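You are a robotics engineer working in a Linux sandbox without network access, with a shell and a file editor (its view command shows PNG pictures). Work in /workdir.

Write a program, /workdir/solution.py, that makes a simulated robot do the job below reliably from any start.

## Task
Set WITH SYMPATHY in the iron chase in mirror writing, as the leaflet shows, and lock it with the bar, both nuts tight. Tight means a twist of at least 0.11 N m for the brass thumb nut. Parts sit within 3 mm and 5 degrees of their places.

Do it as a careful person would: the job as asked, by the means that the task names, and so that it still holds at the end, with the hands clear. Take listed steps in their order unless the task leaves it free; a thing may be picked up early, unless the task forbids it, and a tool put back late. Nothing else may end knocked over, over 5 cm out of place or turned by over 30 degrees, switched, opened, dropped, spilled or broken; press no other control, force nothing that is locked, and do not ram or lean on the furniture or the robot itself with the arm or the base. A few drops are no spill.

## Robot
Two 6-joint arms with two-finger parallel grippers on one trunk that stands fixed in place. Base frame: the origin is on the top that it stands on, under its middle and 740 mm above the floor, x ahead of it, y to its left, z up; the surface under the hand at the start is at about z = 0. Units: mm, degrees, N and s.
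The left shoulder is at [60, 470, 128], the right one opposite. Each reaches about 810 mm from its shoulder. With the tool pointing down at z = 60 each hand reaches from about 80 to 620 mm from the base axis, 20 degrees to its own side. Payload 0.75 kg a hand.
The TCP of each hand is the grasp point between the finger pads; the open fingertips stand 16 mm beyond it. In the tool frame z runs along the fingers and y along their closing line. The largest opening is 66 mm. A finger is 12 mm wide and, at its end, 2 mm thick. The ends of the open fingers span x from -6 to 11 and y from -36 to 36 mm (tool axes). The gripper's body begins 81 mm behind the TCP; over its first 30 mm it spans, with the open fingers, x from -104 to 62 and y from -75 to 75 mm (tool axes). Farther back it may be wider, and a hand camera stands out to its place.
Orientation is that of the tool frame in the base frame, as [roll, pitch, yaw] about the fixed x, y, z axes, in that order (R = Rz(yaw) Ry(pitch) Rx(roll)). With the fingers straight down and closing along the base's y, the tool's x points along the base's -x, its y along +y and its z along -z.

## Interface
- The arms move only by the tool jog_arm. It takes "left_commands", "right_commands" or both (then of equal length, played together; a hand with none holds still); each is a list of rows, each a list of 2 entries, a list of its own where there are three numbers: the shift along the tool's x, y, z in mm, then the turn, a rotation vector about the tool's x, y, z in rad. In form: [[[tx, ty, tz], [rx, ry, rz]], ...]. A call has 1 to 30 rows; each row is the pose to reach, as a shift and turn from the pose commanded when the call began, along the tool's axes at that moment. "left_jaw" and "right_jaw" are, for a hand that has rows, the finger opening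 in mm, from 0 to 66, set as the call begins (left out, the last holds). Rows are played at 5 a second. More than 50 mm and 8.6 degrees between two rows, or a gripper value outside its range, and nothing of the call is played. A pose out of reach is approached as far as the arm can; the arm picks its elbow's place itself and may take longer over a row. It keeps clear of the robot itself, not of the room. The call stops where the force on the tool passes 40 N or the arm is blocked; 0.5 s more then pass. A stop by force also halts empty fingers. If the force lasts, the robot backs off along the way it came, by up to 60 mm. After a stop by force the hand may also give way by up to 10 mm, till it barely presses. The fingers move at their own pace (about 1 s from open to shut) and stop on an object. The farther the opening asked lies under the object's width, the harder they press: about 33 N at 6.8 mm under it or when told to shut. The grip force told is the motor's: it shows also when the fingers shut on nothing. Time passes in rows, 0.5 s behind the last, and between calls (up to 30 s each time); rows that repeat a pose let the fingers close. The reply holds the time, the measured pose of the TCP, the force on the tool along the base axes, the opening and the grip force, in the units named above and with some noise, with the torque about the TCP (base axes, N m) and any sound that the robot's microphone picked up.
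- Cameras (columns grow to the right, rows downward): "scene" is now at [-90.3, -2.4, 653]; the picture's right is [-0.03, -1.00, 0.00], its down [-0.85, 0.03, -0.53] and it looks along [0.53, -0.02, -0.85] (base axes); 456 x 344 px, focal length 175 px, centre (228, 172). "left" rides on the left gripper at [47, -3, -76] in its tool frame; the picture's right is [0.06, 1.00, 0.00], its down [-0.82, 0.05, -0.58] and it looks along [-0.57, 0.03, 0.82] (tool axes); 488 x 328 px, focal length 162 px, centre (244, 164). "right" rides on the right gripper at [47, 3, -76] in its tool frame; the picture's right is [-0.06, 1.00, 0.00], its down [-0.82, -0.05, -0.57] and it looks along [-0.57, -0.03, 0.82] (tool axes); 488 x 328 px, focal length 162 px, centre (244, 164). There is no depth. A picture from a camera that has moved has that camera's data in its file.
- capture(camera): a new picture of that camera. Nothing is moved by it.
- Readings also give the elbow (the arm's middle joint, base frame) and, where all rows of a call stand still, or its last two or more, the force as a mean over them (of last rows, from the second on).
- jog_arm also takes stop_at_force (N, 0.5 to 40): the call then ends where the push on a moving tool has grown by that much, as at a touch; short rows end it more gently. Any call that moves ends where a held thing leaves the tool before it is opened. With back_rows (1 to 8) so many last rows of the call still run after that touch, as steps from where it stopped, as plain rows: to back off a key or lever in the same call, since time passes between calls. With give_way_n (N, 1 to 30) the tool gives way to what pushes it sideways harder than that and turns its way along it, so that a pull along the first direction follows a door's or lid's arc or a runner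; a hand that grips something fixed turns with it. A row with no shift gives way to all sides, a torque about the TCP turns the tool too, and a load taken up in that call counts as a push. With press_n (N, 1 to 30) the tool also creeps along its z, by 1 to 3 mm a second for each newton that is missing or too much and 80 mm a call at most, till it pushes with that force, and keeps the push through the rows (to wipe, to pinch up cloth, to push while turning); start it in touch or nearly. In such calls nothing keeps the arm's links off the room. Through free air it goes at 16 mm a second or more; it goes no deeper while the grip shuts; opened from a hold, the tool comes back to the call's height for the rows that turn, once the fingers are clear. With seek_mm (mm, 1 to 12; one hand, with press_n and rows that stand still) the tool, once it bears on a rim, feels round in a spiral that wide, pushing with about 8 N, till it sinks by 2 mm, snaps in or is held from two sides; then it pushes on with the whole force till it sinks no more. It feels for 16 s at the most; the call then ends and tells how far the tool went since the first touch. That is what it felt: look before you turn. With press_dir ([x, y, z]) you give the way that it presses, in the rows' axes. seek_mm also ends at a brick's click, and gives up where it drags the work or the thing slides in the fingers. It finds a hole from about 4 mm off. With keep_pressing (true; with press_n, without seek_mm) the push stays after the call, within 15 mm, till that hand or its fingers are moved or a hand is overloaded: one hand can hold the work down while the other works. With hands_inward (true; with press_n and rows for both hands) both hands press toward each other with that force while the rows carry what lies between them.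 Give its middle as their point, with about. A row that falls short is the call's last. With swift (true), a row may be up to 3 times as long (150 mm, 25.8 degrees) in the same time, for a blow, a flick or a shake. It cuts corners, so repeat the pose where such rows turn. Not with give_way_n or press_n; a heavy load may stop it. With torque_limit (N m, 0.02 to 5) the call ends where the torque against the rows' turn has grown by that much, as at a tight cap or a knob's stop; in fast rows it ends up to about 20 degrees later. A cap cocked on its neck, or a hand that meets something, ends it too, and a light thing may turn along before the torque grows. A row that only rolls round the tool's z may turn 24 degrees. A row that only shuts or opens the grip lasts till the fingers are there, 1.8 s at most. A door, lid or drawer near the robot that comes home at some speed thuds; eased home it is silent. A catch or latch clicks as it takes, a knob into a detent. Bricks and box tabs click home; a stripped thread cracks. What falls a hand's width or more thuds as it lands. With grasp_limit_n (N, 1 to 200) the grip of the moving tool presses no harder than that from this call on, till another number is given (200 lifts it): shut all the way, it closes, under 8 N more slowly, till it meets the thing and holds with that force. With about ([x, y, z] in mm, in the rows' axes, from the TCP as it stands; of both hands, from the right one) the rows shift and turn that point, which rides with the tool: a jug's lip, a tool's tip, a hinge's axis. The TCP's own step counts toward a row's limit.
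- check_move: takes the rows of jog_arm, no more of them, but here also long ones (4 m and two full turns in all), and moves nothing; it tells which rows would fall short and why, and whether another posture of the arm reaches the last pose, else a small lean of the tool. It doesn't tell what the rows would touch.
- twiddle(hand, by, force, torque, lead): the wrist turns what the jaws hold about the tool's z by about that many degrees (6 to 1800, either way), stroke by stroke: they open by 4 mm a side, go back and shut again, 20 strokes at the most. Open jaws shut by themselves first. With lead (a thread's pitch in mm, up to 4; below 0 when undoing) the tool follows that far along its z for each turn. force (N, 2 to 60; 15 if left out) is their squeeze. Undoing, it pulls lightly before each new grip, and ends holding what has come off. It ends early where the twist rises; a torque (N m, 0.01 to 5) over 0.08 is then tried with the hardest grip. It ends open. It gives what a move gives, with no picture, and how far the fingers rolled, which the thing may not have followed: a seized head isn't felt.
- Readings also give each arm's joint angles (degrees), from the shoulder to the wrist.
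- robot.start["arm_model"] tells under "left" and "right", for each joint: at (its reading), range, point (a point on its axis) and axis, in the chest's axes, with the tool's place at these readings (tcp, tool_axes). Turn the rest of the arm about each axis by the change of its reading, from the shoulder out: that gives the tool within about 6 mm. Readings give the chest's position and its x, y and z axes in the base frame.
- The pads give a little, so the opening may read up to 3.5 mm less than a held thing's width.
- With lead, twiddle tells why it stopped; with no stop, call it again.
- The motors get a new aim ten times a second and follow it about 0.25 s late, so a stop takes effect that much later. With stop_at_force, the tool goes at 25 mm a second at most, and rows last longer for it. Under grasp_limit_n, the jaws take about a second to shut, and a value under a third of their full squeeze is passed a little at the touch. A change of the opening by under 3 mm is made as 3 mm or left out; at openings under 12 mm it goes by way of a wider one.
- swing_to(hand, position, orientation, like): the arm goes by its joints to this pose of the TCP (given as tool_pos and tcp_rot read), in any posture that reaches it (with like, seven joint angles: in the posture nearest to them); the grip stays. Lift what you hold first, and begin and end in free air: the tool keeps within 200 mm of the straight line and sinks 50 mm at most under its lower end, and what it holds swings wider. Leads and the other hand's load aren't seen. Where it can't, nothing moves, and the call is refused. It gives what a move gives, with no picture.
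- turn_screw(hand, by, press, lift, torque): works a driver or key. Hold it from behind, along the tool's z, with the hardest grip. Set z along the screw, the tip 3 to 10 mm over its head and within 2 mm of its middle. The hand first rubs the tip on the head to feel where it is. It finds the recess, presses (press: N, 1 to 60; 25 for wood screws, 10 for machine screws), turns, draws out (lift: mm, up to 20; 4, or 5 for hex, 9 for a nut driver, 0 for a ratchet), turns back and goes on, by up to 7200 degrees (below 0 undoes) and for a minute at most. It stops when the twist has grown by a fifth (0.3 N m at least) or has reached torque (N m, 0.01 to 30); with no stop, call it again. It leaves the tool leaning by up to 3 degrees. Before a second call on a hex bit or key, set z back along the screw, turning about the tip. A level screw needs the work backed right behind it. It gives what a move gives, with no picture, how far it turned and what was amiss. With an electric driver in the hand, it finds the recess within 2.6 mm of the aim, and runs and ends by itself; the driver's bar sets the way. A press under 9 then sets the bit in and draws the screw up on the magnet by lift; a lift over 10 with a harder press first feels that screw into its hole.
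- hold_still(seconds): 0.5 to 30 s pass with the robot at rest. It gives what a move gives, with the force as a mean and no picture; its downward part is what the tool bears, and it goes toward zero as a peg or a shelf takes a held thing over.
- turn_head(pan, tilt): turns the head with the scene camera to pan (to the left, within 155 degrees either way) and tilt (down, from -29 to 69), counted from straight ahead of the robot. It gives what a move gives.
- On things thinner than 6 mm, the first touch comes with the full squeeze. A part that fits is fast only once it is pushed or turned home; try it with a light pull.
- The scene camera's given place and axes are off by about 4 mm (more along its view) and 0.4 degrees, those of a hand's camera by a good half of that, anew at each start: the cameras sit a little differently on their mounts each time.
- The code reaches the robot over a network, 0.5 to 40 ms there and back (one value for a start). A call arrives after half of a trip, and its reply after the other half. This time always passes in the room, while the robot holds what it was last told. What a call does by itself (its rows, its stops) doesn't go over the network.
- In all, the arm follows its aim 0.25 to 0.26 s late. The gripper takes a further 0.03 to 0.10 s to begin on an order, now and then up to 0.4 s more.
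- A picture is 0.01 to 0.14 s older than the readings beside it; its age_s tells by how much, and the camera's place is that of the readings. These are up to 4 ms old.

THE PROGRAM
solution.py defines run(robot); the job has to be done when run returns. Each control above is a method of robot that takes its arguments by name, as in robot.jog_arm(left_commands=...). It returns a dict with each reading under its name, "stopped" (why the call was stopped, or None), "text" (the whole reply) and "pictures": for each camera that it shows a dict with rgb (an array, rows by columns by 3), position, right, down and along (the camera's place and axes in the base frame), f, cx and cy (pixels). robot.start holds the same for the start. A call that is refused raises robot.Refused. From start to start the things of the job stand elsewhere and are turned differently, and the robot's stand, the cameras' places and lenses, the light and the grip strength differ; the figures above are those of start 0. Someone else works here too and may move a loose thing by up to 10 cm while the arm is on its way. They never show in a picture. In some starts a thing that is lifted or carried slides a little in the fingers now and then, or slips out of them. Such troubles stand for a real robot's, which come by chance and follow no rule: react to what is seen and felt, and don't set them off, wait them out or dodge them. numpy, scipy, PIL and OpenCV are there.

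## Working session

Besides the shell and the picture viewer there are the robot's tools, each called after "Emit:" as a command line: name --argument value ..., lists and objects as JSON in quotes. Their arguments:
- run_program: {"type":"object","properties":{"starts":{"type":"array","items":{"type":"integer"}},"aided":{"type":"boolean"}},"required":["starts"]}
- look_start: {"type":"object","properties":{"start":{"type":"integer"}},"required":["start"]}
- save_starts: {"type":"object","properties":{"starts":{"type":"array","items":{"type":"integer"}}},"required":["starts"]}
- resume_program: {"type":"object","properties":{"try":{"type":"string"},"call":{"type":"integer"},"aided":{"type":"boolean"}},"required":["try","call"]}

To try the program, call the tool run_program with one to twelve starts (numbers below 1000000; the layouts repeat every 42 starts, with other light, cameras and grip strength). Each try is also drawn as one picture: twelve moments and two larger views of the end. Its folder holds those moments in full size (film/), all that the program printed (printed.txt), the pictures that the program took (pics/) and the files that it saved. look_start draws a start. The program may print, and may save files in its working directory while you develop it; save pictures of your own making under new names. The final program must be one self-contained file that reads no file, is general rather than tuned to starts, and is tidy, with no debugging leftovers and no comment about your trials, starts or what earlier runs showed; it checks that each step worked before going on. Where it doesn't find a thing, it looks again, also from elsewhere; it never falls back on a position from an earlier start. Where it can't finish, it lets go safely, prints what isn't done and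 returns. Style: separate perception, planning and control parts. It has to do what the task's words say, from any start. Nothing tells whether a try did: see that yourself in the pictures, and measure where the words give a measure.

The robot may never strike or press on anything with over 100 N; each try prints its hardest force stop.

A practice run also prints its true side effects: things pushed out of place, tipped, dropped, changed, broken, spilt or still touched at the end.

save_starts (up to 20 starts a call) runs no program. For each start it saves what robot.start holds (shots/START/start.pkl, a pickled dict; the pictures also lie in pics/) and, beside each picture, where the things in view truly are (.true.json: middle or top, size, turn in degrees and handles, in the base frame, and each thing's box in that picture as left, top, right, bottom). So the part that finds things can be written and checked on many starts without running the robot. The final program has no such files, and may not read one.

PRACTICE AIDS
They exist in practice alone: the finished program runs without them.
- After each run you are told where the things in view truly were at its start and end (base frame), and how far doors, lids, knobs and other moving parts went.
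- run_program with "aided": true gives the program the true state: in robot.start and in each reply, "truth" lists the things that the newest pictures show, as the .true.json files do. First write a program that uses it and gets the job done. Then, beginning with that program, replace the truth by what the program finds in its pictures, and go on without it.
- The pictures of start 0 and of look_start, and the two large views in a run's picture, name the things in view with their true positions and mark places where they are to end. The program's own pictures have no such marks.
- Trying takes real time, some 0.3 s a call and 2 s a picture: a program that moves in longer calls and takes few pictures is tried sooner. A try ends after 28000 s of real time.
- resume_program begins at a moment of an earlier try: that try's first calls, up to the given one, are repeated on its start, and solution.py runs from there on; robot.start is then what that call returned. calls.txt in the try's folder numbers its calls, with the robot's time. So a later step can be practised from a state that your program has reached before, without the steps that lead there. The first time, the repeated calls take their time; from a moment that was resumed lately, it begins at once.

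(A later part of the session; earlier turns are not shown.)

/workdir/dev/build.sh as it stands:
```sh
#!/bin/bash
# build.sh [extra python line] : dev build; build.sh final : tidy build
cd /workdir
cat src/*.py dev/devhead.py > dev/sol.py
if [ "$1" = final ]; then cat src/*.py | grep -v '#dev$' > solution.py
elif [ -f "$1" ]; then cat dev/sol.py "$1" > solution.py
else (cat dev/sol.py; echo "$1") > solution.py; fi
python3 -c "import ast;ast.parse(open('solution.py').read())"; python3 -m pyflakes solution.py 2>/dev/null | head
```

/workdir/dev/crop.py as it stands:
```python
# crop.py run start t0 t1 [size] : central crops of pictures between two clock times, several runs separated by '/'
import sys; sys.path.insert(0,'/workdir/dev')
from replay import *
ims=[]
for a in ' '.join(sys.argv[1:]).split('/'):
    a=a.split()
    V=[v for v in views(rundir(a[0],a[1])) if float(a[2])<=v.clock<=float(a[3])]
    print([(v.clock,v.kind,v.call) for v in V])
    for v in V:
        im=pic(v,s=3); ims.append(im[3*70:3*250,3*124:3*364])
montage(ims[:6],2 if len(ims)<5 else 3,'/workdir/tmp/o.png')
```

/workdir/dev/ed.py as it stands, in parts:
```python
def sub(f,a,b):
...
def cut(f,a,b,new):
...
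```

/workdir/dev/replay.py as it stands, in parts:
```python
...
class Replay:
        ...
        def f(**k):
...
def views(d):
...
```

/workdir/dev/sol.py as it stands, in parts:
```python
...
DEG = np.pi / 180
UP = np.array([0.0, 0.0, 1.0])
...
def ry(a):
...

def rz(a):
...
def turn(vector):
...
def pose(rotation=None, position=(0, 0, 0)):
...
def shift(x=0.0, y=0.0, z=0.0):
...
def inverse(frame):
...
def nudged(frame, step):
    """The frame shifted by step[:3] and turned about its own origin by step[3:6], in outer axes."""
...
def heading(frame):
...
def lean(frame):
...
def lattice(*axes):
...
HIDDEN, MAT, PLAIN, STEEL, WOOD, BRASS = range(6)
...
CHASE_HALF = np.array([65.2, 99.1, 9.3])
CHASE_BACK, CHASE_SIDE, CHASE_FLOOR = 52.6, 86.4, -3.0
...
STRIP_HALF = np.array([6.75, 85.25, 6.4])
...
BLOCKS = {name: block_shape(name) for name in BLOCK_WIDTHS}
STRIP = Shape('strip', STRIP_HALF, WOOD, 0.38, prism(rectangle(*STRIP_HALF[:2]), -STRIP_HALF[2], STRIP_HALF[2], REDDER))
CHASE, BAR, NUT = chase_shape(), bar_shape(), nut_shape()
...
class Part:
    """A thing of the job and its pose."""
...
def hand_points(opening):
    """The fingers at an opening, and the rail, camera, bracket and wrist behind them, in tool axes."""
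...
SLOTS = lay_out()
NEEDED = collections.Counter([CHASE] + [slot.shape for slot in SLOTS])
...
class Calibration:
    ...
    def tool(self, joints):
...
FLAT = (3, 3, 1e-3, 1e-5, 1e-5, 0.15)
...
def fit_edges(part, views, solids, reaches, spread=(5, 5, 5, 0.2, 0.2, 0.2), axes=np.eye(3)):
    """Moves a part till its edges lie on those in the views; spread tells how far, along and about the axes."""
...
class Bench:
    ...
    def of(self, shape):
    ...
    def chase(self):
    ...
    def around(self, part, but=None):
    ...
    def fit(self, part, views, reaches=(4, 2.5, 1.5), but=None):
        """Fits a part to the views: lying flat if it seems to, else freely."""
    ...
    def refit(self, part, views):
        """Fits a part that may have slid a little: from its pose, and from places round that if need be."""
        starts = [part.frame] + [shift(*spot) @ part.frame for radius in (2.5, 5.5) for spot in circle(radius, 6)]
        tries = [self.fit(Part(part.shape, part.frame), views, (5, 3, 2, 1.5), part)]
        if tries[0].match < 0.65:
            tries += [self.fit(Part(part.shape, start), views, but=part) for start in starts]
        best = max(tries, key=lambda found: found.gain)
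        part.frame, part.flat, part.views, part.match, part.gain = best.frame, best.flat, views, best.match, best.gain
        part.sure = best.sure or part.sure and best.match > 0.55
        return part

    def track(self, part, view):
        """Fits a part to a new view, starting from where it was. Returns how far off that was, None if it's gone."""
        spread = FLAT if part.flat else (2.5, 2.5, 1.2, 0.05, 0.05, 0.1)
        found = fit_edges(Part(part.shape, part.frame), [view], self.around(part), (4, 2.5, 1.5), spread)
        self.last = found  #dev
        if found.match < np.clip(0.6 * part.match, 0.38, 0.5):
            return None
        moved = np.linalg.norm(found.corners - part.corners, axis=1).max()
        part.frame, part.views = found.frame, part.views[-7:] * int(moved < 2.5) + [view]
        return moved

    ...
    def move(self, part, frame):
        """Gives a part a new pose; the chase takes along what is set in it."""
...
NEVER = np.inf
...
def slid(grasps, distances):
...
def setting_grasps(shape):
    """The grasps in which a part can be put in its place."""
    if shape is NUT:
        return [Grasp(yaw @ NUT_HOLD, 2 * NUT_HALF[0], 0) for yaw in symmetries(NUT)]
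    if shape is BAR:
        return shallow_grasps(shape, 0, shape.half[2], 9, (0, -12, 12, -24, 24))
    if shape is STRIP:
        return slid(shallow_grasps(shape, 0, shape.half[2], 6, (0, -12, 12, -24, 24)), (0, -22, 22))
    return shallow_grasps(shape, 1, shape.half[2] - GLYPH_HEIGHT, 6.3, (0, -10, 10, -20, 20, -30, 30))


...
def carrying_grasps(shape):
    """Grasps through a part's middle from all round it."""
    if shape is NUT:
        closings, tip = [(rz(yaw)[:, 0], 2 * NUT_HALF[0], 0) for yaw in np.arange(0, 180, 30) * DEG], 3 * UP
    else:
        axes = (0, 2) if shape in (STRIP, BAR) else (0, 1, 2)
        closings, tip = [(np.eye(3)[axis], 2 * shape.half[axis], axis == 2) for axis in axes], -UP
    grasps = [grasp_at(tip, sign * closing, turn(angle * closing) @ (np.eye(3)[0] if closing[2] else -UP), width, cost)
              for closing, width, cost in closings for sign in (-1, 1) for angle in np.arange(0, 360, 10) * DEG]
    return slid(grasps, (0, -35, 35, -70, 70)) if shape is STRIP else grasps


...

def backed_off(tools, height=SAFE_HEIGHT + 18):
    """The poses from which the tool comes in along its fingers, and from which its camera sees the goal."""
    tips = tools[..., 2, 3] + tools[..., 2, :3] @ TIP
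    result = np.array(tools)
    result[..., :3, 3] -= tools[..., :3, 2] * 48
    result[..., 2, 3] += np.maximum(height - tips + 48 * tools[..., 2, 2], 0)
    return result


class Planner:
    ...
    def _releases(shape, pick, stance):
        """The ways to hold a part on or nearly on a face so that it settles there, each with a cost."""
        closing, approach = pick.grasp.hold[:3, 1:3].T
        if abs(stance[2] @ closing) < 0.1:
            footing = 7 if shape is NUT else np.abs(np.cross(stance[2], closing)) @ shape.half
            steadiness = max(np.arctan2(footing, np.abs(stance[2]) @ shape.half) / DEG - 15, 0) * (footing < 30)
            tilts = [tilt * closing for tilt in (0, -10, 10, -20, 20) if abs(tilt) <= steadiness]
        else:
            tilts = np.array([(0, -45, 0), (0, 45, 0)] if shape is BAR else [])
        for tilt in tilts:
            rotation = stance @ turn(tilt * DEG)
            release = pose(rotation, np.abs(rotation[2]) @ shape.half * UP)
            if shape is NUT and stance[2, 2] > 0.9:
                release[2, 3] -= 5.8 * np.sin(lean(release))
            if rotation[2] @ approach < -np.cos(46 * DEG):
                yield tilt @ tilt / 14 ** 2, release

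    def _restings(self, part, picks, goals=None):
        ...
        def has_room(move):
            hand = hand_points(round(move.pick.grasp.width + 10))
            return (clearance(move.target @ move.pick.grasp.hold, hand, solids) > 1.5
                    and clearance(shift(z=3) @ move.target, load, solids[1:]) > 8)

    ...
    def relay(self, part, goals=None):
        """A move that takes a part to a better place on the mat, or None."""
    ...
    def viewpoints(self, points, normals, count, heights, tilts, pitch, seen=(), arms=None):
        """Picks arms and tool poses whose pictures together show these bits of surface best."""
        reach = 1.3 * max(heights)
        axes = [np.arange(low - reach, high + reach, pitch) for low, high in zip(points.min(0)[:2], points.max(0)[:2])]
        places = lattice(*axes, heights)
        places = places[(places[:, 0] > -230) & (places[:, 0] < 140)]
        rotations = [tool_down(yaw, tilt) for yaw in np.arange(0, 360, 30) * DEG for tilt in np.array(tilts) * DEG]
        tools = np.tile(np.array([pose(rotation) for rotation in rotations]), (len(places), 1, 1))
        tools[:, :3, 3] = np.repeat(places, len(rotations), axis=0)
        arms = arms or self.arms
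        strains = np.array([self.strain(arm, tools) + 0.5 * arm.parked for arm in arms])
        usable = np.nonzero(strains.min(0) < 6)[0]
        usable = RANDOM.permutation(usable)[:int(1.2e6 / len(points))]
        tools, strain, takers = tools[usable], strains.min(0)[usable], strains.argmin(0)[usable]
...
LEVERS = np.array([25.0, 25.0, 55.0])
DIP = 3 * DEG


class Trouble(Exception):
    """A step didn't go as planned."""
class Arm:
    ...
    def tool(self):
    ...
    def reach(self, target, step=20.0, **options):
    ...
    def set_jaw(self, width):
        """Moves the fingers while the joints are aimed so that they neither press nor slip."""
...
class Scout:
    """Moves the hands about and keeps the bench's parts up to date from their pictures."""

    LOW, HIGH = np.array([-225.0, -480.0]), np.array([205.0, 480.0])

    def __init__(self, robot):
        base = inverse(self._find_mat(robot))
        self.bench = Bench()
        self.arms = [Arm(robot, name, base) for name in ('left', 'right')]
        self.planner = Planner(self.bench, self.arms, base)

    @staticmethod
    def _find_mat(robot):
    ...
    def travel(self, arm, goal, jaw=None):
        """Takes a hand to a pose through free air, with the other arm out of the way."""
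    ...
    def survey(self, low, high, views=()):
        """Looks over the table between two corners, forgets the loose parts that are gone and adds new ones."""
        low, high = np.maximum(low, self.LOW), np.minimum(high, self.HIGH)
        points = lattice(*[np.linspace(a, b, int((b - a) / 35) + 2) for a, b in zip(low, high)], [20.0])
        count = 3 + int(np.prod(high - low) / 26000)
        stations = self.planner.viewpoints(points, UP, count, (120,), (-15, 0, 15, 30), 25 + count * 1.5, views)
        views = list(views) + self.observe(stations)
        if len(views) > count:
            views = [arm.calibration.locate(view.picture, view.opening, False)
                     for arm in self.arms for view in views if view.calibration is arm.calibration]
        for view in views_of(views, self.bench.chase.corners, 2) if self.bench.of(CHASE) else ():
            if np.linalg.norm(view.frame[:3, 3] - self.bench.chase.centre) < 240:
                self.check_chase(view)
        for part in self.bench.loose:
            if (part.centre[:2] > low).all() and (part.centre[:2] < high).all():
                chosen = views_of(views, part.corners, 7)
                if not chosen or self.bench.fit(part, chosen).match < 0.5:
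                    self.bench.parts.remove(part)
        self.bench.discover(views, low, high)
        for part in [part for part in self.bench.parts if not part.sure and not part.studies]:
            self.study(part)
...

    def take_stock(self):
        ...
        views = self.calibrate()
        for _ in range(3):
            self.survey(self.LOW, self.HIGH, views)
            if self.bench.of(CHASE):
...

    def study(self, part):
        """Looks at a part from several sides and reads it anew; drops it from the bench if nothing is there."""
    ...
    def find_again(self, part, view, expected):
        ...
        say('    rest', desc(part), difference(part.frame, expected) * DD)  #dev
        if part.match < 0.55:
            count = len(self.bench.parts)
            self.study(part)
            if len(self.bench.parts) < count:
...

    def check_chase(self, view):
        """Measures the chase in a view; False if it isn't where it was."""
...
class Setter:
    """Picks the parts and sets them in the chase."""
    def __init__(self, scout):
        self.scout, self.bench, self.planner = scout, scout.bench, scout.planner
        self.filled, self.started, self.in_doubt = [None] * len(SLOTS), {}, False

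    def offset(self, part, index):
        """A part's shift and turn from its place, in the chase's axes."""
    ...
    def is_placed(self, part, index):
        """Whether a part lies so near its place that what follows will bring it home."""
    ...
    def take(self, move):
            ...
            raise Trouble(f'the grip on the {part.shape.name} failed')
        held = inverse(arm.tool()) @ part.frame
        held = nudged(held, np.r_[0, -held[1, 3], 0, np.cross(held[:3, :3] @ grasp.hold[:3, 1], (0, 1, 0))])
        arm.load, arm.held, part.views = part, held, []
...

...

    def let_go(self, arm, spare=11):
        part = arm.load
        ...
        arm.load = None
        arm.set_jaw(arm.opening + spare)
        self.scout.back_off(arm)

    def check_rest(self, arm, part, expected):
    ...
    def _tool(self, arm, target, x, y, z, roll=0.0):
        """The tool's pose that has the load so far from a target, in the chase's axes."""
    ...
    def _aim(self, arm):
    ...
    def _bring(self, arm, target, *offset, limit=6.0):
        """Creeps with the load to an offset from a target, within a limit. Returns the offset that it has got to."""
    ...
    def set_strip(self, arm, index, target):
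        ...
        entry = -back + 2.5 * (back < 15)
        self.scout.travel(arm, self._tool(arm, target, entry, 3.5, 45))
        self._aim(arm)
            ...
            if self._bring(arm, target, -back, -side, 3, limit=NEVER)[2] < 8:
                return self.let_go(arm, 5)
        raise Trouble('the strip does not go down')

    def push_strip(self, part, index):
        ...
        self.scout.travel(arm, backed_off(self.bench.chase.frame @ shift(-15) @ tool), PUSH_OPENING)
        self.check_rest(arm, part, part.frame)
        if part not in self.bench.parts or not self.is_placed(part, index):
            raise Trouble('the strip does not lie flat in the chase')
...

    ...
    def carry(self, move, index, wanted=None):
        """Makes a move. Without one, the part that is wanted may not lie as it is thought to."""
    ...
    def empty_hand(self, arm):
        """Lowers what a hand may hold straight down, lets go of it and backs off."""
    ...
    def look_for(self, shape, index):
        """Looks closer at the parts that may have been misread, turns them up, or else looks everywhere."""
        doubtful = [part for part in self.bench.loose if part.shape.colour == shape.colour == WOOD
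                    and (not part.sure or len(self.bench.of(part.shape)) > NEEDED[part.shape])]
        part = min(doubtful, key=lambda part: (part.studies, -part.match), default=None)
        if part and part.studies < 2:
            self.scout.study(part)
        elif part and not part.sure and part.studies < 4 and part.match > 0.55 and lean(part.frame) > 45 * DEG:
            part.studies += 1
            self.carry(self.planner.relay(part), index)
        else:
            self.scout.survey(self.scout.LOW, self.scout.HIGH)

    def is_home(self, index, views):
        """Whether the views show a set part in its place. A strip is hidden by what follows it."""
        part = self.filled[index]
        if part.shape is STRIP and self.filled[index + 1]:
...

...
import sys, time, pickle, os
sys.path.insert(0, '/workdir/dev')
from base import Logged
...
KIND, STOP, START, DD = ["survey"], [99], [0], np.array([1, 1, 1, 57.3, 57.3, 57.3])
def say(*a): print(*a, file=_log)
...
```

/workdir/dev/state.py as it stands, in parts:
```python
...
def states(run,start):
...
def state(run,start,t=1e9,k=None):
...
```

View /workdir/tmp/o.png

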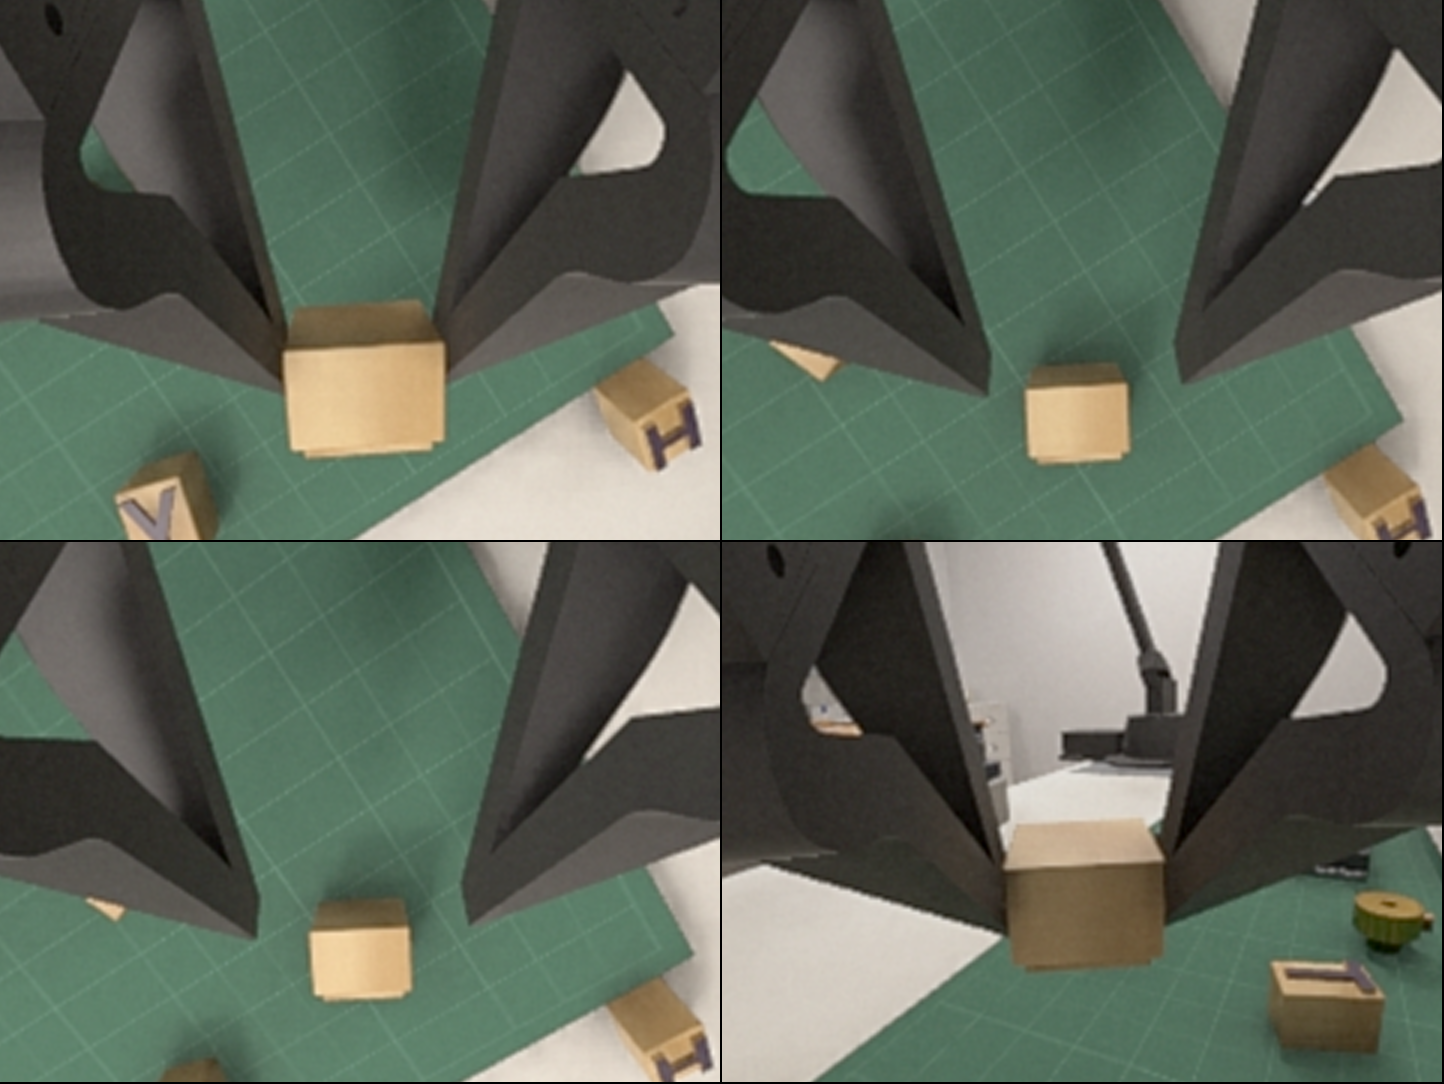

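```bash
cd /workdir; cat dev/ed.py; python3 - <<'EOF'
import sys; sys.path.insert(0,'/workdir/dev')
from ed import *
# 5: resting pose
sub('40',"""        if tries[0].match < 0.65:
            tries += [self.fit(Part(part.shape, start), views, but=part) for start in starts]
        best = max(tries, key=lambda found: found.gain)
""","""        if tries[0].match < 0.65 or not tries[0].flat:
            tries += [self.fit(Part(part.shape, start), views, but=part) for start in starts]
        best = max(tries, key=lambda found: found.gain + 0.15 * abs(found.gain) * found.flat)
""")
sub('80',"""        if part.match < 0.55:
            count = len(self.bench.parts)
""","""        if part.match < 0.55 or not part.flat and part.shape.name in BLOCKS:
            count = len(self.bench.parts)
""")
sub('60',"""            tilts = np.array([(0, -45, 0), (0, 45, 0)] if shape is BAR else [])
        for tilt in tilts:
            rotation = stance @ turn(tilt * DEG)
            release = pose(rotation, np.abs(rotation[2]) @ shape.half * UP)
""","""            tilts = [np.array([0, tilt, 0]) for tilt in {BAR: (-45, 45), STRIP: (-40, 40)}.get(shape, ())]
        for tilt in tilts:
            rotation = stance @ turn(tilt * DEG)
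            foot = -np.sign(rotation[2].round(3)) * shape.half
            release = pose(rotation, stance @ foot * (1, 1, 0) - rotation @ foot)
""")
sub('60',"""            if rotation[2] @ approach < -np.cos(46 * DEG):""","""            if rotation[2] @ approach < -np.cos((51 if shape is STRIP else 46) * DEG):""")
sub('60',"""            hand = hand_points(round(move.pick.grasp.width + 10))
""","""            hand = hand_points(round(move.pick.grasp.width + release_room(part.shape) - 1))
""")
sub('60',"""def backed_off(tools""",'''def release_room(shape):
    """How much wider than a part the fingers open to let go of it."""
    return 5 if shape in (STRIP, BAR) else 11


def backed_off(tools''')
sub('60',"""    return slid(grasps, (0, -35, 35, -70, 70)) if shape is STRIP else grasps
""","""    if shape is STRIP:
        return slid([grasp._replace(hold=grasp.hold @ shift(z=-2)) for grasp in grasps], (0, -35, 35, -70, 70))
    return grasps
""")
sub('80',"def let_go(self, arm, spare=11):","def let_go(self, arm):")
sub('80',"arm.set_jaw(arm.opening + spare)","arm.set_jaw(arm.opening + release_room(part.shape))")
sub('80',"""                return self.let_go(arm, 5)
        raise Trouble('the strip""","""                return self.let_go(arm)
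        raise Trouble('the strip""")
sub('80',"""                return self.let_go(arm, 5)
        raise Trouble('the bar""","""                return self.let_go(arm)
        raise Trouble('the bar""")
# 4: rolled strip
sub('80',"""        held = inverse(arm.tool()) @ part.frame
        held = nudged""","""        if part.shape is STRIP and (arm.opening < STRIP_NARROW) != (grasp.width < 13) and self.rolls < 8:
            self.rolls += 1
            part.frame = part.frame @ pose(ry(np.pi / 2))
            arm.set_jaw(opening)
            raise Trouble('the strip lies on another face than it seemed to')
        held = inverse(arm.tool()) @ part.frame
        held = nudged""")
sub('80',"self.filled, self.started, self.in_doubt = [None] * len(SLOTS), {}, False","self.filled, self.started, self.in_doubt, self.rolls = [None] * len(SLOTS), {}, False, 0")
sub('70',"DIP = 3 * DEG\n","DIP = 3 * DEG\n# A strip looks square, but its sides are 13 and 14 mm apart. A grip that reads less than this is across the 13.\nSTRIP_NARROW = 12.35\n")
# 1: wide search
sub('80',"""    LOW, HIGH = np.array([-225.0, -480.0]), np.array([205.0, 480.0])
""","""    NEAR = np.array([[-225.0, -480.0], [205.0, 480.0]])
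    WIDE = np.array([[-325.0, -560.0], [295.0, 560.0]])
""")
sub('80',"low, high = np.maximum(low, self.LOW), np.minimum(high, self.HIGH)","low, high = np.maximum(low, self.WIDE[0]), np.minimum(high, self.WIDE[1])")
sub('80',"self.survey(self.LOW, self.HIGH, views)","self.survey(*self.NEAR, views)")
sub('60',"places[:, 0] > -230","places[:, 0] > -300")
# 2: look_for
cut('80',"        doubtful = [part for part in self.bench.loose if part.shape.colour","    def is_home(",'''        doubtful = [part for part in self.bench.loose if part.shape.colour == shape.colour == WOOD
                    and (not part.sure or len(self.bench.of(part.shape)) > NEEDED[part.shape])]
        doubtful.sort(key=lambda part: (part.studies, abs(part.shape.half[0] - shape.half[0])))
        face_down = [part for part in doubtful if not part.sure and part.studies < 6 and part.match > 0.55
                     and lean(part.frame) > 45 * DEG and np.abs(part.shape.half - shape.half).max() < 2.5]
        if doubtful and doubtful[0].studies < 2:
            self.scout.study(doubtful[0])
        elif face_down:
            face_down[0].studies += 1
            self.carry(self.planner.relay(face_down[0]), index)
        else:
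            self.scout.survey(*self.scout.WIDE)

''')
EOF
grep -n "LOW\|HIGH" src/*.py dev/*.py | grep -v "dev/sol.py" | grep -v "YELLOW" | head; sed -n '/def look_for/,/def is_home/p' src/80*
```

```text
def sub(f,a,b):
    import glob
    f=glob.glob(f'/workdir/src/{f}*')[0]; s=open(f).read(); assert s.count(a)==1,(f,s.count(a),a); open(f,'w').write(s.replace(a,b))
def cut(f,a,b,new):
    import glob
    f=glob.glob(f'/workdir/src/{f}*')[0]; s=open(f).read(); assert s.count(a)==1,(f,s.count(a),a); i=s.index(a); j=s.index(b,i+1) if b else len(s); open(f,'w').write(s[:i]+new+s[j:])
    def look_for(self, shape, index):
        """Looks closer at the parts that may have been misread, turns them up, or else looks everywhere."""
        doubtful = [part for part in self.bench.loose if part.shape.colour == shape.colour == WOOD
                    and (not part.sure or len(self.bench.of(part.shape)) > NEEDED[part.shape])]
        doubtful.sort(key=lambda part: (part.studies, abs(part.shape.half[0] - shape.half[0])))
        face_down = [part for part in doubtful if not part.sure and part.studies < 6 and part.match > 0.55
                     and lean(part.frame) > 45 * DEG and np.abs(part.shape.half - shape.half).max() < 2.5]
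        if doubtful and doubtful[0].studies < 2:
            self.scout.study(doubtful[0])
        elif face_down:
            face_down[0].studies += 1
            self.carry(self.planner.relay(face_down[0]), index)
        else:
            self.scout.survey(*self.scout.WIDE)

    def is_home(self, index, views):
```

```bash
cd /workdir; python3 - <<'EOF'
import sys; sys.path.insert(0,'/workdir/dev')
from ed import *
sub('40',"""    def track(self, part, view):""",'''    def prop_up(self, strip, views):
        """Takes a strip in the chase to have one end on a side wall, if that fits the views better than lying flat."""
        wall, solids = CHASE_HALF[2] - CHASE_FLOOR, self.around(strip)
        local = inverse(self.chase.frame) @ strip.frame
        level = pose(rz(heading(local)), (local[0, 3], 0, CHASE_FLOOR + STRIP_HALF[2]))
        fits = [fit_edges(Part(STRIP, self.chase.frame @ nudged(level, np.array(
            [x, y, wall / 2 * abs(np.sign(y)), np.sign(y) * wall / (2 * CHASE_SIDE), 0, 0]))), views, solids, (3, 2, 1.5), FLAT)
            for y in (0, -3, 3, -7, 7) for x in (0, -2, 2)]
        best = max(fits, key=lambda found: found.gain)
        say('    prop', *[f'{f.gain:.0f}' for f in fits], f'{max(f.gain for f in fits[:3]) - max(f.gain for f in fits[3:]):.1f}')  #dev
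        self.fits = fits  #dev
        if fits.index(best) > 2:
            strip.frame, strip.flat = best.frame, False

    def track(self, part, view):''')
EOF
dev/build.sh; cat > tmp/e_prop.py <<'EOF'
import sys; sys.path.insert(0,'/workdir/dev')
from state import *
run=int(sys.argv[1])
for d in sorted(glob.glob(f'/workdir/runs/{run:03d}_start*')):
    start=int(d.split('start')[-1]); S=states(run,start); V=None; out=[]; last=None
    for k,s in enumerate(S):
        idx=[i for i,f in enumerate(s['filled']) if f is None][0]
        if idx not in (6,15): continue
        sc,st=state(run,start,k=k)
        P=[p for p in sc.bench.loose if p.shape is sol.STRIP and st.is_placed(p,idx)]
        if not P: continue
        V=V or views(d)
        v=[v for v in V if v.clock>s['clock']]
        if not v or v[0].kind!='rest': continue
        p=P[0]; sc.check_chase(v[0]); sc.bench.refit(p,v[:1]); o=st.offset(p,idx); sc.bench.prop_up(p,v[:1]); f=sc.bench.fits
        out.append(f"{idx}@{s['clock']:.0f} x{o[0]:.0f} {max(q.gain for q in f[:3]):.0f}/{max(q.gain for q in f[3:]):.0f}")
    print(start,' | '.join(out),flush=True)
EOF
(python3 tmp/e_prop.py 30 > tmp/p30.txt 2>&1 &  python3 tmp/e_prop.py 31 > tmp/p31.txt 2>&1; wait); cat tmp/p30.txt tmp/p31.txt | cut -c1-260
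```

```text
113 6@254 x-15 41/27 | 15@537 x-9 30/25
114 6@344 x-15 44/28 | 6@355 x-3 33/17 | 6@365 x-1 25/14 | 15@1018 x-9 36/27
115 6@286 x-16 46/33 | 15@649 x-8 33/23 | 15@660 x-3 32/19
116 6@332 x-16 43/27 | 15@768 x-9 25/23
117 6@284 x-15 45/32 | 6@295 x-2 23/14 | 6@304 x-1 21/12 | 15@624 x-9 28/25
118 6@305 x-15 38/26 | 6@316 x-1 17/7 | 6@328 x-2 19/11 | 15@625 x-9 36/27 | 15@636 x-1 17/9
119 6@341 x-17 44/32 | 6@352 x-1 20/12 | 15@717 x-9 32/30 | 15@731 x-4 25/17 | 15@740 x-1 14/12 | 15@771 x-1 13/11
120 6@314 x-15 46/36 | 15@1042 x-8 30/24 | 15@1052 x-3 19/11 | 15@1062 x-1 13/11
121 6@332 x-13 47/32 | 6@343 x-1 30/20 | 15@703 x-9 32/28
122 6@321 x-13 38/18 | 6@332 x-3 20/9 | 15@839 x-9 29/23 | 15@852 x-3 19/16 | 15@862 x-2 16/15 | 15@871 x-1 15/9 | 15@880 x-1 15/11 | 15@916 x-1 16/7 | 15@926 x-1 7/5 | 15@940 x1 6/2 | 15@946 x1 15/-4 | 15@957 x-1 12/9
123 6@318 x-12 35/20 | 15@759 x-8 30/23
124 6@315 x-16 43/34 | 15@684 x-9 33/27 | 15@697 x-2 18/16 | 15@726 x-1 16/13
125 6@558 x-17 37/25 | 6@568 x-2 15/8
126 6@422 x-16 42/29 | 6@434 x-4 32/21 | 6@443 x-2 25/14 | 6@452 x-1 21/11 | 6@462 x-1 20/13 | 15@1071 x-6 15/21 | 15@1085 x2 5/10 | 15@1094 x3 5/6
127 6@524 x-11 33/23 | 15@1288 x-9 37/28 | 15@1298 x-1 29/15
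128 6@435 x-17 38/24 | 6@446 x-2 24/16 | 6@455 x-1 21/13 | 15@1000 x-5 17/20
129 6@334 x-15 31/18 | 6@344 x-4 11/4 | 6@412 x-9 8/2 | 6@450 x-13 30/15 | 6@471 x-0 11/4 | 15@1026 x-7 26/16
130 6@796 x-14 40/28 | 6@808 x-1 24/16 | 6@817 x-1 24/16 | 15@1869 x-9 30/27
131 6@404 x-15 41/26 | 6@415 x-2 19/10 | 6@424 x-1 16/8 | 15@996 x-9 30/26
132 6@346 x-17 43/30 | 6@357 x-1 21/13
134 6@359 x-10 39/23 | 6@370 x-3 20/11 | 6@379 x0 18/9
135 6@358 x-16 45/33 | 15@975 x-8 32/24 | 15@986 x-2 18/18 | 15@995 x-1 18/13
136 6@367 x-15 41/27 | 15@1051 x-9 33/23
137 6@331 x-13 42/29 | 6@342 x-2 25/15 | 15@1019 x-9 28/23
```

```bash
cd /workdir; sed -i "s/p=P\[0\]; sc.check_chase(v\[0\]); sc.bench.refit(p,v\[:1\]); o=st.offset(p,idx); sc.bench.prop_up(p,v\[:1\])/p=P[0]; sc.check_chase(v[0]); sc.bench.refit(p,v[:1]); o=st.offset(p,idx)\n        if o[0]>-4.5: continue\n        sc.bench.prop_up(p,[w for w in V if w.clock<=s['clock']][-1:]+v[:1])/" tmp/e_prop.py; (python3 tmp/e_prop.py 30 > tmp/p30.txt 2>&1 &  python3 tmp/e_prop.py 31 > tmp/p31.txt 2>&1; wait); cat tmp/p30.txt tmp/p31.txt | cut -c1-260; python3 dev/crop.py 31 126 1060 1076 / 31 119 700 720 2>&1 | tail -1; python3 dev/replay.py 31 126 1060 1076 1.5
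```

```text
113 6@254 x-15 64/21 | 15@537 x-9 47/18
114 6@344 x-15 69/25 | 15@1018 x-9 59/28
115 6@286 x-16 65/29 | 15@649 x-8 58/18
116 6@332 x-16 68/22 | 15@768 x-9 50/34
117 6@284 x-15 64/30 | 15@624 x-9 47/27
118 6@305 x-15 57/21 | 15@625 x-9 56/27
119 6@341 x-17 69/27 | 15@717 x-9 55/22
120 6@314 x-15 68/30 | 15@1042 x-8 48/24
121 6@332 x-13 71/30 | 15@703 x-9 49/32
122 6@321 x-13 66/16 | 15@839 x-9 57/21
123 6@318 x-12 53/16 | 15@759 x-8 58/29
124 6@315 x-16 64/34 | 15@684 x-9 52/29
125 6@558 x-17 47/15
126 6@422 x-16 56/19 | 15@1071 x-6 24/48
127 6@524 x-11 46/20 | 15@1288 x-9 60/26
128 6@435 x-17 59/15 | 15@1000 x-5 17/41
129 6@334 x-15 43/18 | 6@412 x-9 10/6 | 6@450 x-13 51/12 | 15@1026 x-7 50/14
130 6@796 x-14 65/26 | 15@1869 x-9 50/27
131 6@404 x-15 60/19 | 15@996 x-9 48/25
132 6@346 x-17 59/22
134 6@359 x-10 63/17
135 6@358 x-16 67/27 | 15@975 x-8 59/21
136 6@367 x-15 58/20 | 15@1051 x-9 55/25
137 6@331 x-13 65/28 | 15@1019 x-9 56/25
IndexError: list index out of range
[(1071.3, 'rest', 902)]
```

```bash
cd /workdir; python3 - <<'EOF'
import sys; sys.path.insert(0,'/workdir/dev')
from ed import *
cut('80',"        self.scout.travel(arm, self._tool(arm, target, entry, 3.5, 45))","        raise Trouble('the strip does not go down')",'''        self.scout.travel(arm, self._tool(arm, target, entry, 6, 45))
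        self._aim(arm)
        arm.reach(self._tool(arm, target, entry, 6, 32, DIP), 12)
        for side in (1, -1):
            for x, z in ((entry, 18.5), (-back, 17), (-back, 12)):
                self._bring(arm, target, x, side * 6, z, side * DIP)
            y = self._bring(arm, target, -back, side * -4.5, 12, side * DIP, limit=NEVER)[1]
            if self._bring(arm, target, -back, y + side * 0.4, 3, limit=NEVER)[2] < 8:
                return self.let_go(arm)
''')
sub('80',"""        self.check_rest(arm, part, part.frame)
        if part not in self.bench.parts""","""        earlier = part.views[-1:]
        self.check_rest(arm, part, part.frame)
        if self.offset(part, index)[0] < -3.5:
            self.bench.prop_up(part, earlier + part.views)
        if part not in self.bench.parts""")
cut('40',"        wall, solids = CHASE_HALF[2] - CHASE_FLOOR","    def track(",'''        local, solids = inverse(self.chase.frame) @ strip.frame, self.around(strip)
        level = pose(rz(heading(local)), (local[0, 3], 0, CHASE_FLOOR + STRIP_HALF[2]))
        rise, fits = (CHASE_HALF[2] - CHASE_FLOOR) / 2, []
        for y, x in lattice((0, -3, 3, -7, 7), (0, -2, 2)):
            start = nudged(level, np.array([x, y, rise * (y != 0), np.sign(y) * rise / CHASE_SIDE, 0, 0]))
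            fits.append(fit_edges(Part(STRIP, self.chase.frame @ start), views, solids, (3, 2, 1.5), FLAT))
        best = max(fits, key=lambda found: found.gain)
        say('    prop', f'{max(f.gain for f in fits[:3]):.0f} {max(f.gain for f in fits[3:]):.0f}')  #dev
        if fits.index(best) > 2:
            strip.frame, strip.flat = best.frame, False

''')
EOF
grep -n "push\|rest strip\|HOME 15\|TROUBLE" runs/030_start122/dev.txt | sed -n '/HOME/,$p' | head -0; awk '/HOME 14/,/HOME 15/' runs/030_start122/dev.txt | grep -v "settle\|  view\|home \|seed" | cut -c1-150 | head -90
```

```text
HOME 14 Y [-0.5   0.68  0.    0.    0.   -0.94] t 804.7 cpu 38
move 15 strip(110.7,-306.6,17.4) y105 t0 m0.86 g136 v5F right cost 4.2 open 28 tilt 24 roll 0 direct
    pick 0.6861555863475937 strip(110.4,-307.0,17.4) y105 t0 m0.86 g31 v0?
    at t 815.1 [-0.2 -1.4 -0.2 -0.   0.3 -0.3] F [-2.0, -3.1, 1.8] o 27.6 0.0
    shut t 819.0 [ 0.6 -1.  -0.1  0.   0.1 -0.1] F [-2.2, -1.3, -1.0] o 13.0 27.9
    held m0.78 n46 0 [ 0.02  0.04 -0.04  0.02 -0.84 -0.07] 13.0
    chase True 0 35 36 36 m0.82 [-42.05   0.02] -0.05
    bring[-4.7  3.5 13.5] t 830.7 [-0.4 -0.9 -1.7 -0.4  0.   0.1] F [-0.8, -0.4, 0.6] o 13.0 28.4
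    bring[-4.7 -2.3 13.5] t 832.3 [ 0.   0.7 -3.1 -0.2  0.   0. ] F [3.3, 8.2, -1.8] o 13.0 27.8
    bring[-7.7 -1.   3. ] t 834.1 [-1.1  0.5 -1.9 -0.1  0.2  0.2] F [-3.1, -6.7, 0.7] o 13.0 28.0
    chase True 0 33 33 33 m0.82 [-42.03   0.03] -0.05
    rest strip(-79.9,-0.0,23.7) y180 t0 m0.81 g27 v1F [-0.48  0.44  0.    0.    0.   -0.11]
    chase True 0 37 38 38 m0.84 [-42.05   0.02] -0.04
    rest strip(-79.8,0.6,23.7) y-180 t0 m0.83 g29 v1F [ 0.15  0.65 -0.   -0.   -0.    0.17]
    push t 846.7 [-16.5   0.6   1.3  -0.4   0.2   0.2] F [-0.2, -0.7, 1.6] o 55.7 0.0
    push t 848.6 [-3.  -1.2  2.4 -0.3  0.8 -1.7] F [-7.2, 7.8, 5.5] o 55.0 0.0
    push t 850.0 [-4.5 -0.   1.8 -0.5  0.2 -0.1] F [2.9, -4.6, -0.9] o 55.7 0.6
    chase True 0 37 38 38 m0.79 [-42.02   0.01] -0.03
    rest strip(-73.3,0.1,23.7) y-2 t0 m0.70 g27 v1F [-2.78  0.03  0.   -0.    0.   -1.9 ]
    chase True 0 40 41 41 m0.86 [-42.04   0.  ] -0.02
    rest strip(-73.5,0.0,23.7) y-2 t0 m0.71 g19 v1F [-0.21 -0.03 -0.   -0.   -0.   -0.05]
    push t 856.3 [-11.   -1.2   0.8  -0.4   0.1  -0.4] F [0.2, -0.9, 1.8] o 55.7 0.1
    push t 857.9 [-3.  -1.6  1.6 -0.2  0.4 -1.3] F [-7.2, 6.3, 5.2] o 55.2 0.0
    push t 859.1 [-4.9 -0.4  0.4 -0.2 -0.   0.1] F [2.8, -3.9, -0.1] o 55.7 0.1
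    chase True 0 42 43 42 m0.84 [-42.01   0.02] -0.01
    rest strip(-72.5,0.0,23.7) y-1 t0 m0.72 g26 v1F [-1.99  0.03  0.   -0.   -0.   -1.33]
    chase True 0 39 39 39 m0.85 [-42.03   0.01] 0.00
    rest strip(-72.7,-0.0,23.7) y-1 t0 m0.70 g17 v1F [-0.17 -0.08 -0.   -0.   -0.    0.04]
    push t 865.4 [-10.6   0.8   1.8  -0.3   0.1  -0.4] F [0.2, -0.5, 1.3] o 55.7 0.1
    push t 866.9 [-1.4 -0.1  1.6  0.   0.4 -0.8] F [-6.1, 5.1, 4.0] o 55.4 0.0
    push t 868.2 [-5.   0.4  0.6  0.  -0.   0. ] F [1.8, -4.2, -0.7] o 55.7 0.0
    chase True 0 40 40 39 m0.83 [-42.     0.01] 0.01
    rest strip(-71.5,-0.1,23.7) y-1 t0 m0.69 g21 v1F [-1.01 -0.06  0.   -0.   -0.   -0.66]
    chase True 0 40 41 42 m0.86 [-42.02   0.01] 0.02
    rest strip(-71.7,-0.1,23.7) y-1 t0 m0.69 g14 v1F [-0.19 -0.08 -0.    0.    0.    0.15]
    push t 874.4 [-9.   0.8  0.5 -0.1  0.2 -0.1] F [0.3, 0.3, 1.1] o 55.7 0.0
    push t 875.8 [-1.6 -0.3  1.   0.1  0.5 -0.7] F [-6.2, 5.8, 4.0] o 55.7 0.1
    push t 877.0 [-5.5  0.1  0.8 -0.1 -0.1 -0.1] F [3.1, -4.3, -0.5] o 55.7 0.1
    chase True 0 45 45 45 m0.89 [-41.99   0.01] 0.03
    rest strip(-71.2,-0.1,23.7) y-0 t0 m0.76 g27 v1F [-0.69 -0.08  0.   -0.   -0.   -0.49]
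    chase True 0 41 40 40 m0.86 [-42.    -0.01] 0.04
    rest strip(-71.4,-0.2,23.7) y-1 t0 m0.66 g14 v1F [-0.16 -0.09 -0.   -0.   -0.   -0.07]
    push t 883.2 [-8.4 -0.3  2.2  0.   0.2 -0.1] F [0.8, 0.0, 1.2] o 55.7 0.1
    push t 884.6 [-0.5  0.   2.7  0.3  0.5 -0.6] F [-6.0, 6.7, 4.7] o 55.7 0.0
    push t 885.9 [-3.5  0.   1.7  0.   0.1 -0.2] F [2.4, -3.0, -1.2] o 55.7 0.1
    chase True 0 40 40 41 m0.82 [-41.95  -0.  ] 0.05
    rest strip(-70.9,-0.0,23.7) y-0 t0 m0.66 g20 v1F [-0.43 -0.01  0.   -0.   -0.   -0.36]
HOME 15 strip [-0.48 -0.01  0.   -0.   -0.   -0.36] t 888.3 cpu 39
```

```bash
cd /workdir; cat > dev/x_roll.py <<'EOF'

_work = Setter.work
def work(self):
    self.rolls = 99
    for part in self.bench.of(STRIP):
        part.frame = part.frame @ pose(ry(np.pi / 2))
        say('INJECT roll')
        try: self.carry(self.planner.relay(part), 6, part)
        except Trouble as t:
            say('inject failed', t)
            for arm in self.scout.arms: self.empty_hand(arm)
    self.rolls = 0
    START[0], STOP[0] = 6, 7
    _work(self)
Setter.work = work
Setter.faults = lambda self: []
EOF
dev/build.sh dev/x_roll.py
```

```text
(no output)
```

Emit:
run_program --starts '[138,139,140,141]' --aided true

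```text
start 138: the program ran to its end; ended at 238 s after 221 calls; force stops 0; side effects: none; picture: runs/032_start138/film.png
truly, at the start (base frame, mm): iron chase middle [298.0, 35.0, 26.0], turned -90.0 degrees; butterfly block middle [182.0, 1.0, 18.0], turned -37.0 degrees; letter w block middle [284.0, 327.0, 23.0], turned -4.0 degrees; letter i block middle [450.0, 56.0, 23.0], turned 161.0 degrees; letter t block middle [410.0, 177.0, 23.0], turned 34.0 degrees; letter h block middle [168.0, -220.0, 12.0], turned 107.0 degrees; butterfly block middle [269.0, 467.0, 12.0], turned 15.0 degrees; letter s block middle [327.0, 309.0, 23.0], turned -30.0 degrees; letter y block middle [419.0, -343.0, 23.0], turned -42.0 degrees; letter m block middle [168.0, 195.0, 15.0], turned -76.0 degrees; letter p block middle [183.0, -53.0, 17.0], turned 72.0 degrees; letter a block middle [170.0, 349.0, 12.0], turned 68.0 degrees; letter t block middle [435.0, -282.0, 23.0], turned 134.0 degrees; letter h block middle [215.0, 295.0, 23.0], turned -133.0 degrees; letter y block middle [217.0, -140.0, 23.0], turned 55.0 degrees; spacing strip middle [400.0, 364.0, 18.0], turned -78.0 degrees
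truly, at the end (base frame, mm): iron chase middle [298.0, 35.0, 26.0], turned -90.0 degrees; butterfly block middle [182.0, 1.0, 18.0], turned -37.0 degrees; letter w block middle [284.0, 327.0, 23.0], turned -4.0 degrees; letter i block middle [450.0, 56.0, 23.0], turned 161.0 degrees; letter t block middle [410.0, 177.0, 23.0], turned 34.0 degrees; letter h block middle [168.0, -220.0, 12.0], turned 107.0 degrees; butterfly block middle [269.0, 467.0, 12.0], turned 15.0 degrees; letter s block middle [327.0, 309.0, 23.0], turned -29.0 degrees; letter y block middle [419.0, -343.0, 23.0], turned -42.0 degrees; letter m block middle [168.0, 195.0, 15.0], turned -76.0 degrees; letter p block middle [183.0, -53.0, 17.0], turned 72.0 degrees; letter a block middle [170.0, 349.0, 12.0], turned 68.0 degrees; letter t block middle [435.0, -282.0, 23.0], turned 134.0 degrees; letter h block middle [215.0, 295.0, 23.0], turned -133.0 degrees; letter y block middle [217.0, -140.0, 23.0], turned 55.0 degrees; spacing strip middle [314.0, 34.0, 24.0], turned -90.0 degrees
Not in place: butterfly, W, I, T, H, butterfly, S, Y, M, P, A, T, H, Y, strip, bar, nut, nut

start 139: the program ran to its end; ended at 209 s after 190 calls; force stops 0; side effects: none; picture: runs/032_start139/film.png
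truly, at the start (base frame, mm): iron chase middle [297.0, 35.0, 26.0], turned -90.0 degrees; butterfly block middle [179.0, -154.0, 18.0], turned -57.0 degrees; letter w block middle [188.0, 310.0, 18.0], turned -174.0 degrees; letter i block middle [310.0, -151.0, 23.0], turned -96.0 degrees; letter t block middle [168.0, 200.0, 10.0], turned 143.0 degrees; letter h block middle [158.0, -232.0, 12.0], turned 60.0 degrees; butterfly block middle [181.0, 388.0, 18.0], turned -128.0 degrees; letter s block middle [301.0, 165.0, 23.0], turned -110.0 degrees; letter y block middle [467.0, -240.0, 23.0], turned 71.0 degrees; letter m block middle [306.0, 210.0, 23.0], turned -73.0 degrees; letter p block middle [251.0, -396.0, 10.0], turned 102.0 degrees; letter a block middle [249.0, 425.0, 23.0], turned -17.0 degrees; letter t block middle [312.0, -332.0, 23.0], turned -66.0 degrees; letter h block middle [176.0, 102.0, 11.0], turned 24.0 degrees; letter y block middle [187.0, -347.0, 18.0], turned 46.0 degrees; spacing strip middle [444.0, 314.0, 18.0], turned -88.0 degrees
truly, at the end (base frame, mm): iron chase middle [298.0, 35.0, 26.0], turned -90.0 degrees; butterfly block middle [179.0, -154.0, 17.0], turned -57.0 degrees; letter w block middle [188.0, 310.0, 18.0], turned -174.0 degrees; letter i block middle [310.0, -151.0, 23.0], turned -96.0 degrees; letter t block middle [168.0, 200.0, 10.0], turned 143.0 degrees; letter h block middle [158.0, -232.0, 12.0], turned 60.0 degrees; butterfly block middle [181.0, 388.0, 18.0], turned -127.0 degrees; letter s block middle [301.0, 165.0, 23.0], turned -110.0 degrees; letter y block middle [467.0, -240.0, 23.0], turned 71.0 degrees; letter m block middle [306.0, 210.0, 23.0], turned -73.0 degrees; letter p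 block middle [251.0, -396.0, 10.0], turned 102.0 degrees; letter a block middle [249.0, 425.0, 23.0], turned -17.0 degrees; letter t block middle [312.0, -332.0, 23.0], turned -66.0 degrees; letter h block middle [176.0, 102.0, 11.0], turned 24.0 degrees; letter y block middle [187.0, -347.0, 18.0], turned 46.0 degrees; spacing strip middle [314.0, 34.0, 24.0], turned -90.0 degrees
Not in place: butterfly, W, I, T, H, butterfly, S, Y, M, P, A, T, H, Y, strip, bar, nut, nut

start 140: the program ran to its end; ended at 181 s after 155 calls; force stops 0; side effects: none; picture: runs/032_start140/film.png
truly, at the start (base frame, mm): iron chase middle [298.0, 35.0, 26.0], turned -90.0 degrees; butterfly block middle [182.0, -143.0, 18.0], turned -162.0 degrees; letter w block middle [189.0, 311.0, 19.0], turned 127.0 degrees; letter i block middle [409.0, -181.0, 23.0], turned -32.0 degrees; letter t block middle [268.0, 302.0, 23.0], turned 71.0 degrees; letter h block middle [158.0, -363.0, 12.0], turned 111.0 degrees; butterfly block middle [313.0, 419.0, 23.0], turned 25.0 degrees; letter s block middle [215.0, 247.0, 23.0], turned -76.0 degrees; letter y block middle [425.0, -251.0, 23.0], turned 137.0 degrees; letter m block middle [432.0, 229.0, 23.0], turned -125.0 degrees; letter p block middle [278.0, -313.0, 23.0], turned -10.0 degrees; letter a block middle [240.0, 451.0, 17.0], turned -159.0 degrees; letter t block middle [514.0, -244.0, 10.0], turned -149.0 degrees; letter h block middle [328.0, 271.0, 23.0], turned 7.0 degrees; letter y block middle [227.0, -308.0, 23.0], turned 52.0 degrees; spacing strip middle [400.0, 378.0, 18.0], turned -94.0 degrees
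truly, at the end (base frame, mm): iron chase middle [298.0, 35.0, 26.0], turned -90.0 degrees; butterfly block middle [182.0, -143.0, 18.0], turned -162.0 degrees; letter w block middle [189.0, 311.0, 19.0], turned 127.0 degrees; letter i block middle [409.0, -181.0, 23.0], turned -32.0 degrees; letter t block middle [268.0, 302.0, 23.0], turned 71.0 degrees; letter h block middle [158.0, -363.0, 12.0], turned 111.0 degrees; butterfly block middle [313.0, 419.0, 23.0], turned 25.0 degrees; letter s block middle [215.0, 247.0, 23.0], turned -76.0 degrees; letter y block middle [425.0, -251.0, 23.0], turned 137.0 degrees; letter m block middle [432.0, 229.0, 23.0], turned -125.0 degrees; letter p block middle [278.0, -313.0, 23.0], turned -10.0 degrees; letter a block middle [240.0, 451.0, 17.0], turned -159.0 degrees; letter t block middle [514.0, -244.0, 10.0], turned -149.0 degrees; letter h block middle [328.0, 271.0, 23.0], turned 7.0 degrees; letter y block middle [227.0, -308.0, 23.0], turned 52.0 degrees; spacing strip middle [314.0, 35.0, 24.0], turned 89.0 degrees
Not in place: butterfly, W, I, T, H, butterfly, S, Y, M, P, A, T, H, Y, strip, bar, nut, nut

start 141: the program ran to its end; ended at 334 s after 282 calls; force stops 0; side effects: none; picture: runs/032_start141/film.png
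truly, at the start (base frame, mm): iron chase middle [297.0, 135.0, 26.0], turned -90.0 degrees; butterfly block middle [173.0, 13.0, 15.0], turned 87.0 degrees; letter w block middle [264.0, 444.0, 23.0], turned 130.0 degrees; letter i block middle [338.0, -68.0, 23.0], turned -85.0 degrees; letter t block middle [332.0, 312.0, 23.0], turned -126.0 degrees; letter h block middle [150.0, 47.0, 12.0], turned 179.0 degrees; butterfly block middle [266.0, 549.0, 19.0], turned 58.0 degrees; letter s block middle [237.0, 376.0, 23.0], turned -52.0 degrees; letter y block middle [434.0, -159.0, 23.0], turned -126.0 degrees; letter m block middle [434.0, 365.0, 23.0], turned 90.0 degrees; letter p block middle [158.0, 106.0, 12.0], turned -20.0 degrees; letter a block middle [202.0, 460.0, 23.0], turned 175.0 degrees; letter t block middle [321.0, -243.0, 23.0], turned 114.0 degrees; letter h block middle [253.0, 331.0, 23.0], turned 116.0 degrees; letter y block middle [244.0, -179.0, 23.0], turned 105.0 degrees; spacing strip middle [410.0, 517.0, 18.0], turned 176.0 degrees
truly, at the end (base frame, mm): iron chase middle [298.0, 135.0, 26.0], turned -90.0 degrees; butterfly block middle [173.0, 13.0, 15.0], turned 87.0 degrees; letter w block middle [264.0, 444.0, 23.0], turned 130.0 degrees; letter i block middle [338.0, -68.0, 23.0], turned -85.0 degrees; letter t block middle [330.0, 321.0, 23.0], turned -123.0 degrees; letter h block middle [150.0, 47.0, 12.0], turned 179.0 degrees; butterfly block middle [266.0, 549.0, 19.0], turned 59.0 degrees; letter s block middle [237.0, 376.0, 23.0], turned -52.0 degrees; letter y block middle [434.0, -159.0, 23.0], turned -126.0 degrees; letter m block middle [434.0, 365.0, 23.0], turned 90.0 degrees; letter p block middle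 [158.0, 106.0, 12.0], turned -20.0 degrees; letter a block middle [202.0, 460.0, 23.0], turned 175.0 degrees; letter t block middle [321.0, -243.0, 23.0], turned 114.0 degrees; letter h block middle [253.0, 331.0, 23.0], turned 116.0 degrees; letter y block middle [244.0, -179.0, 23.0], turned 105.0 degrees; spacing strip middle [392.0, 301.0, 18.0], turned 6.0 degrees
Not in place: butterfly, W, I, T, H, butterfly, S, Y, M, P, A, T, H, Y, strip, bar, nut, nut
```

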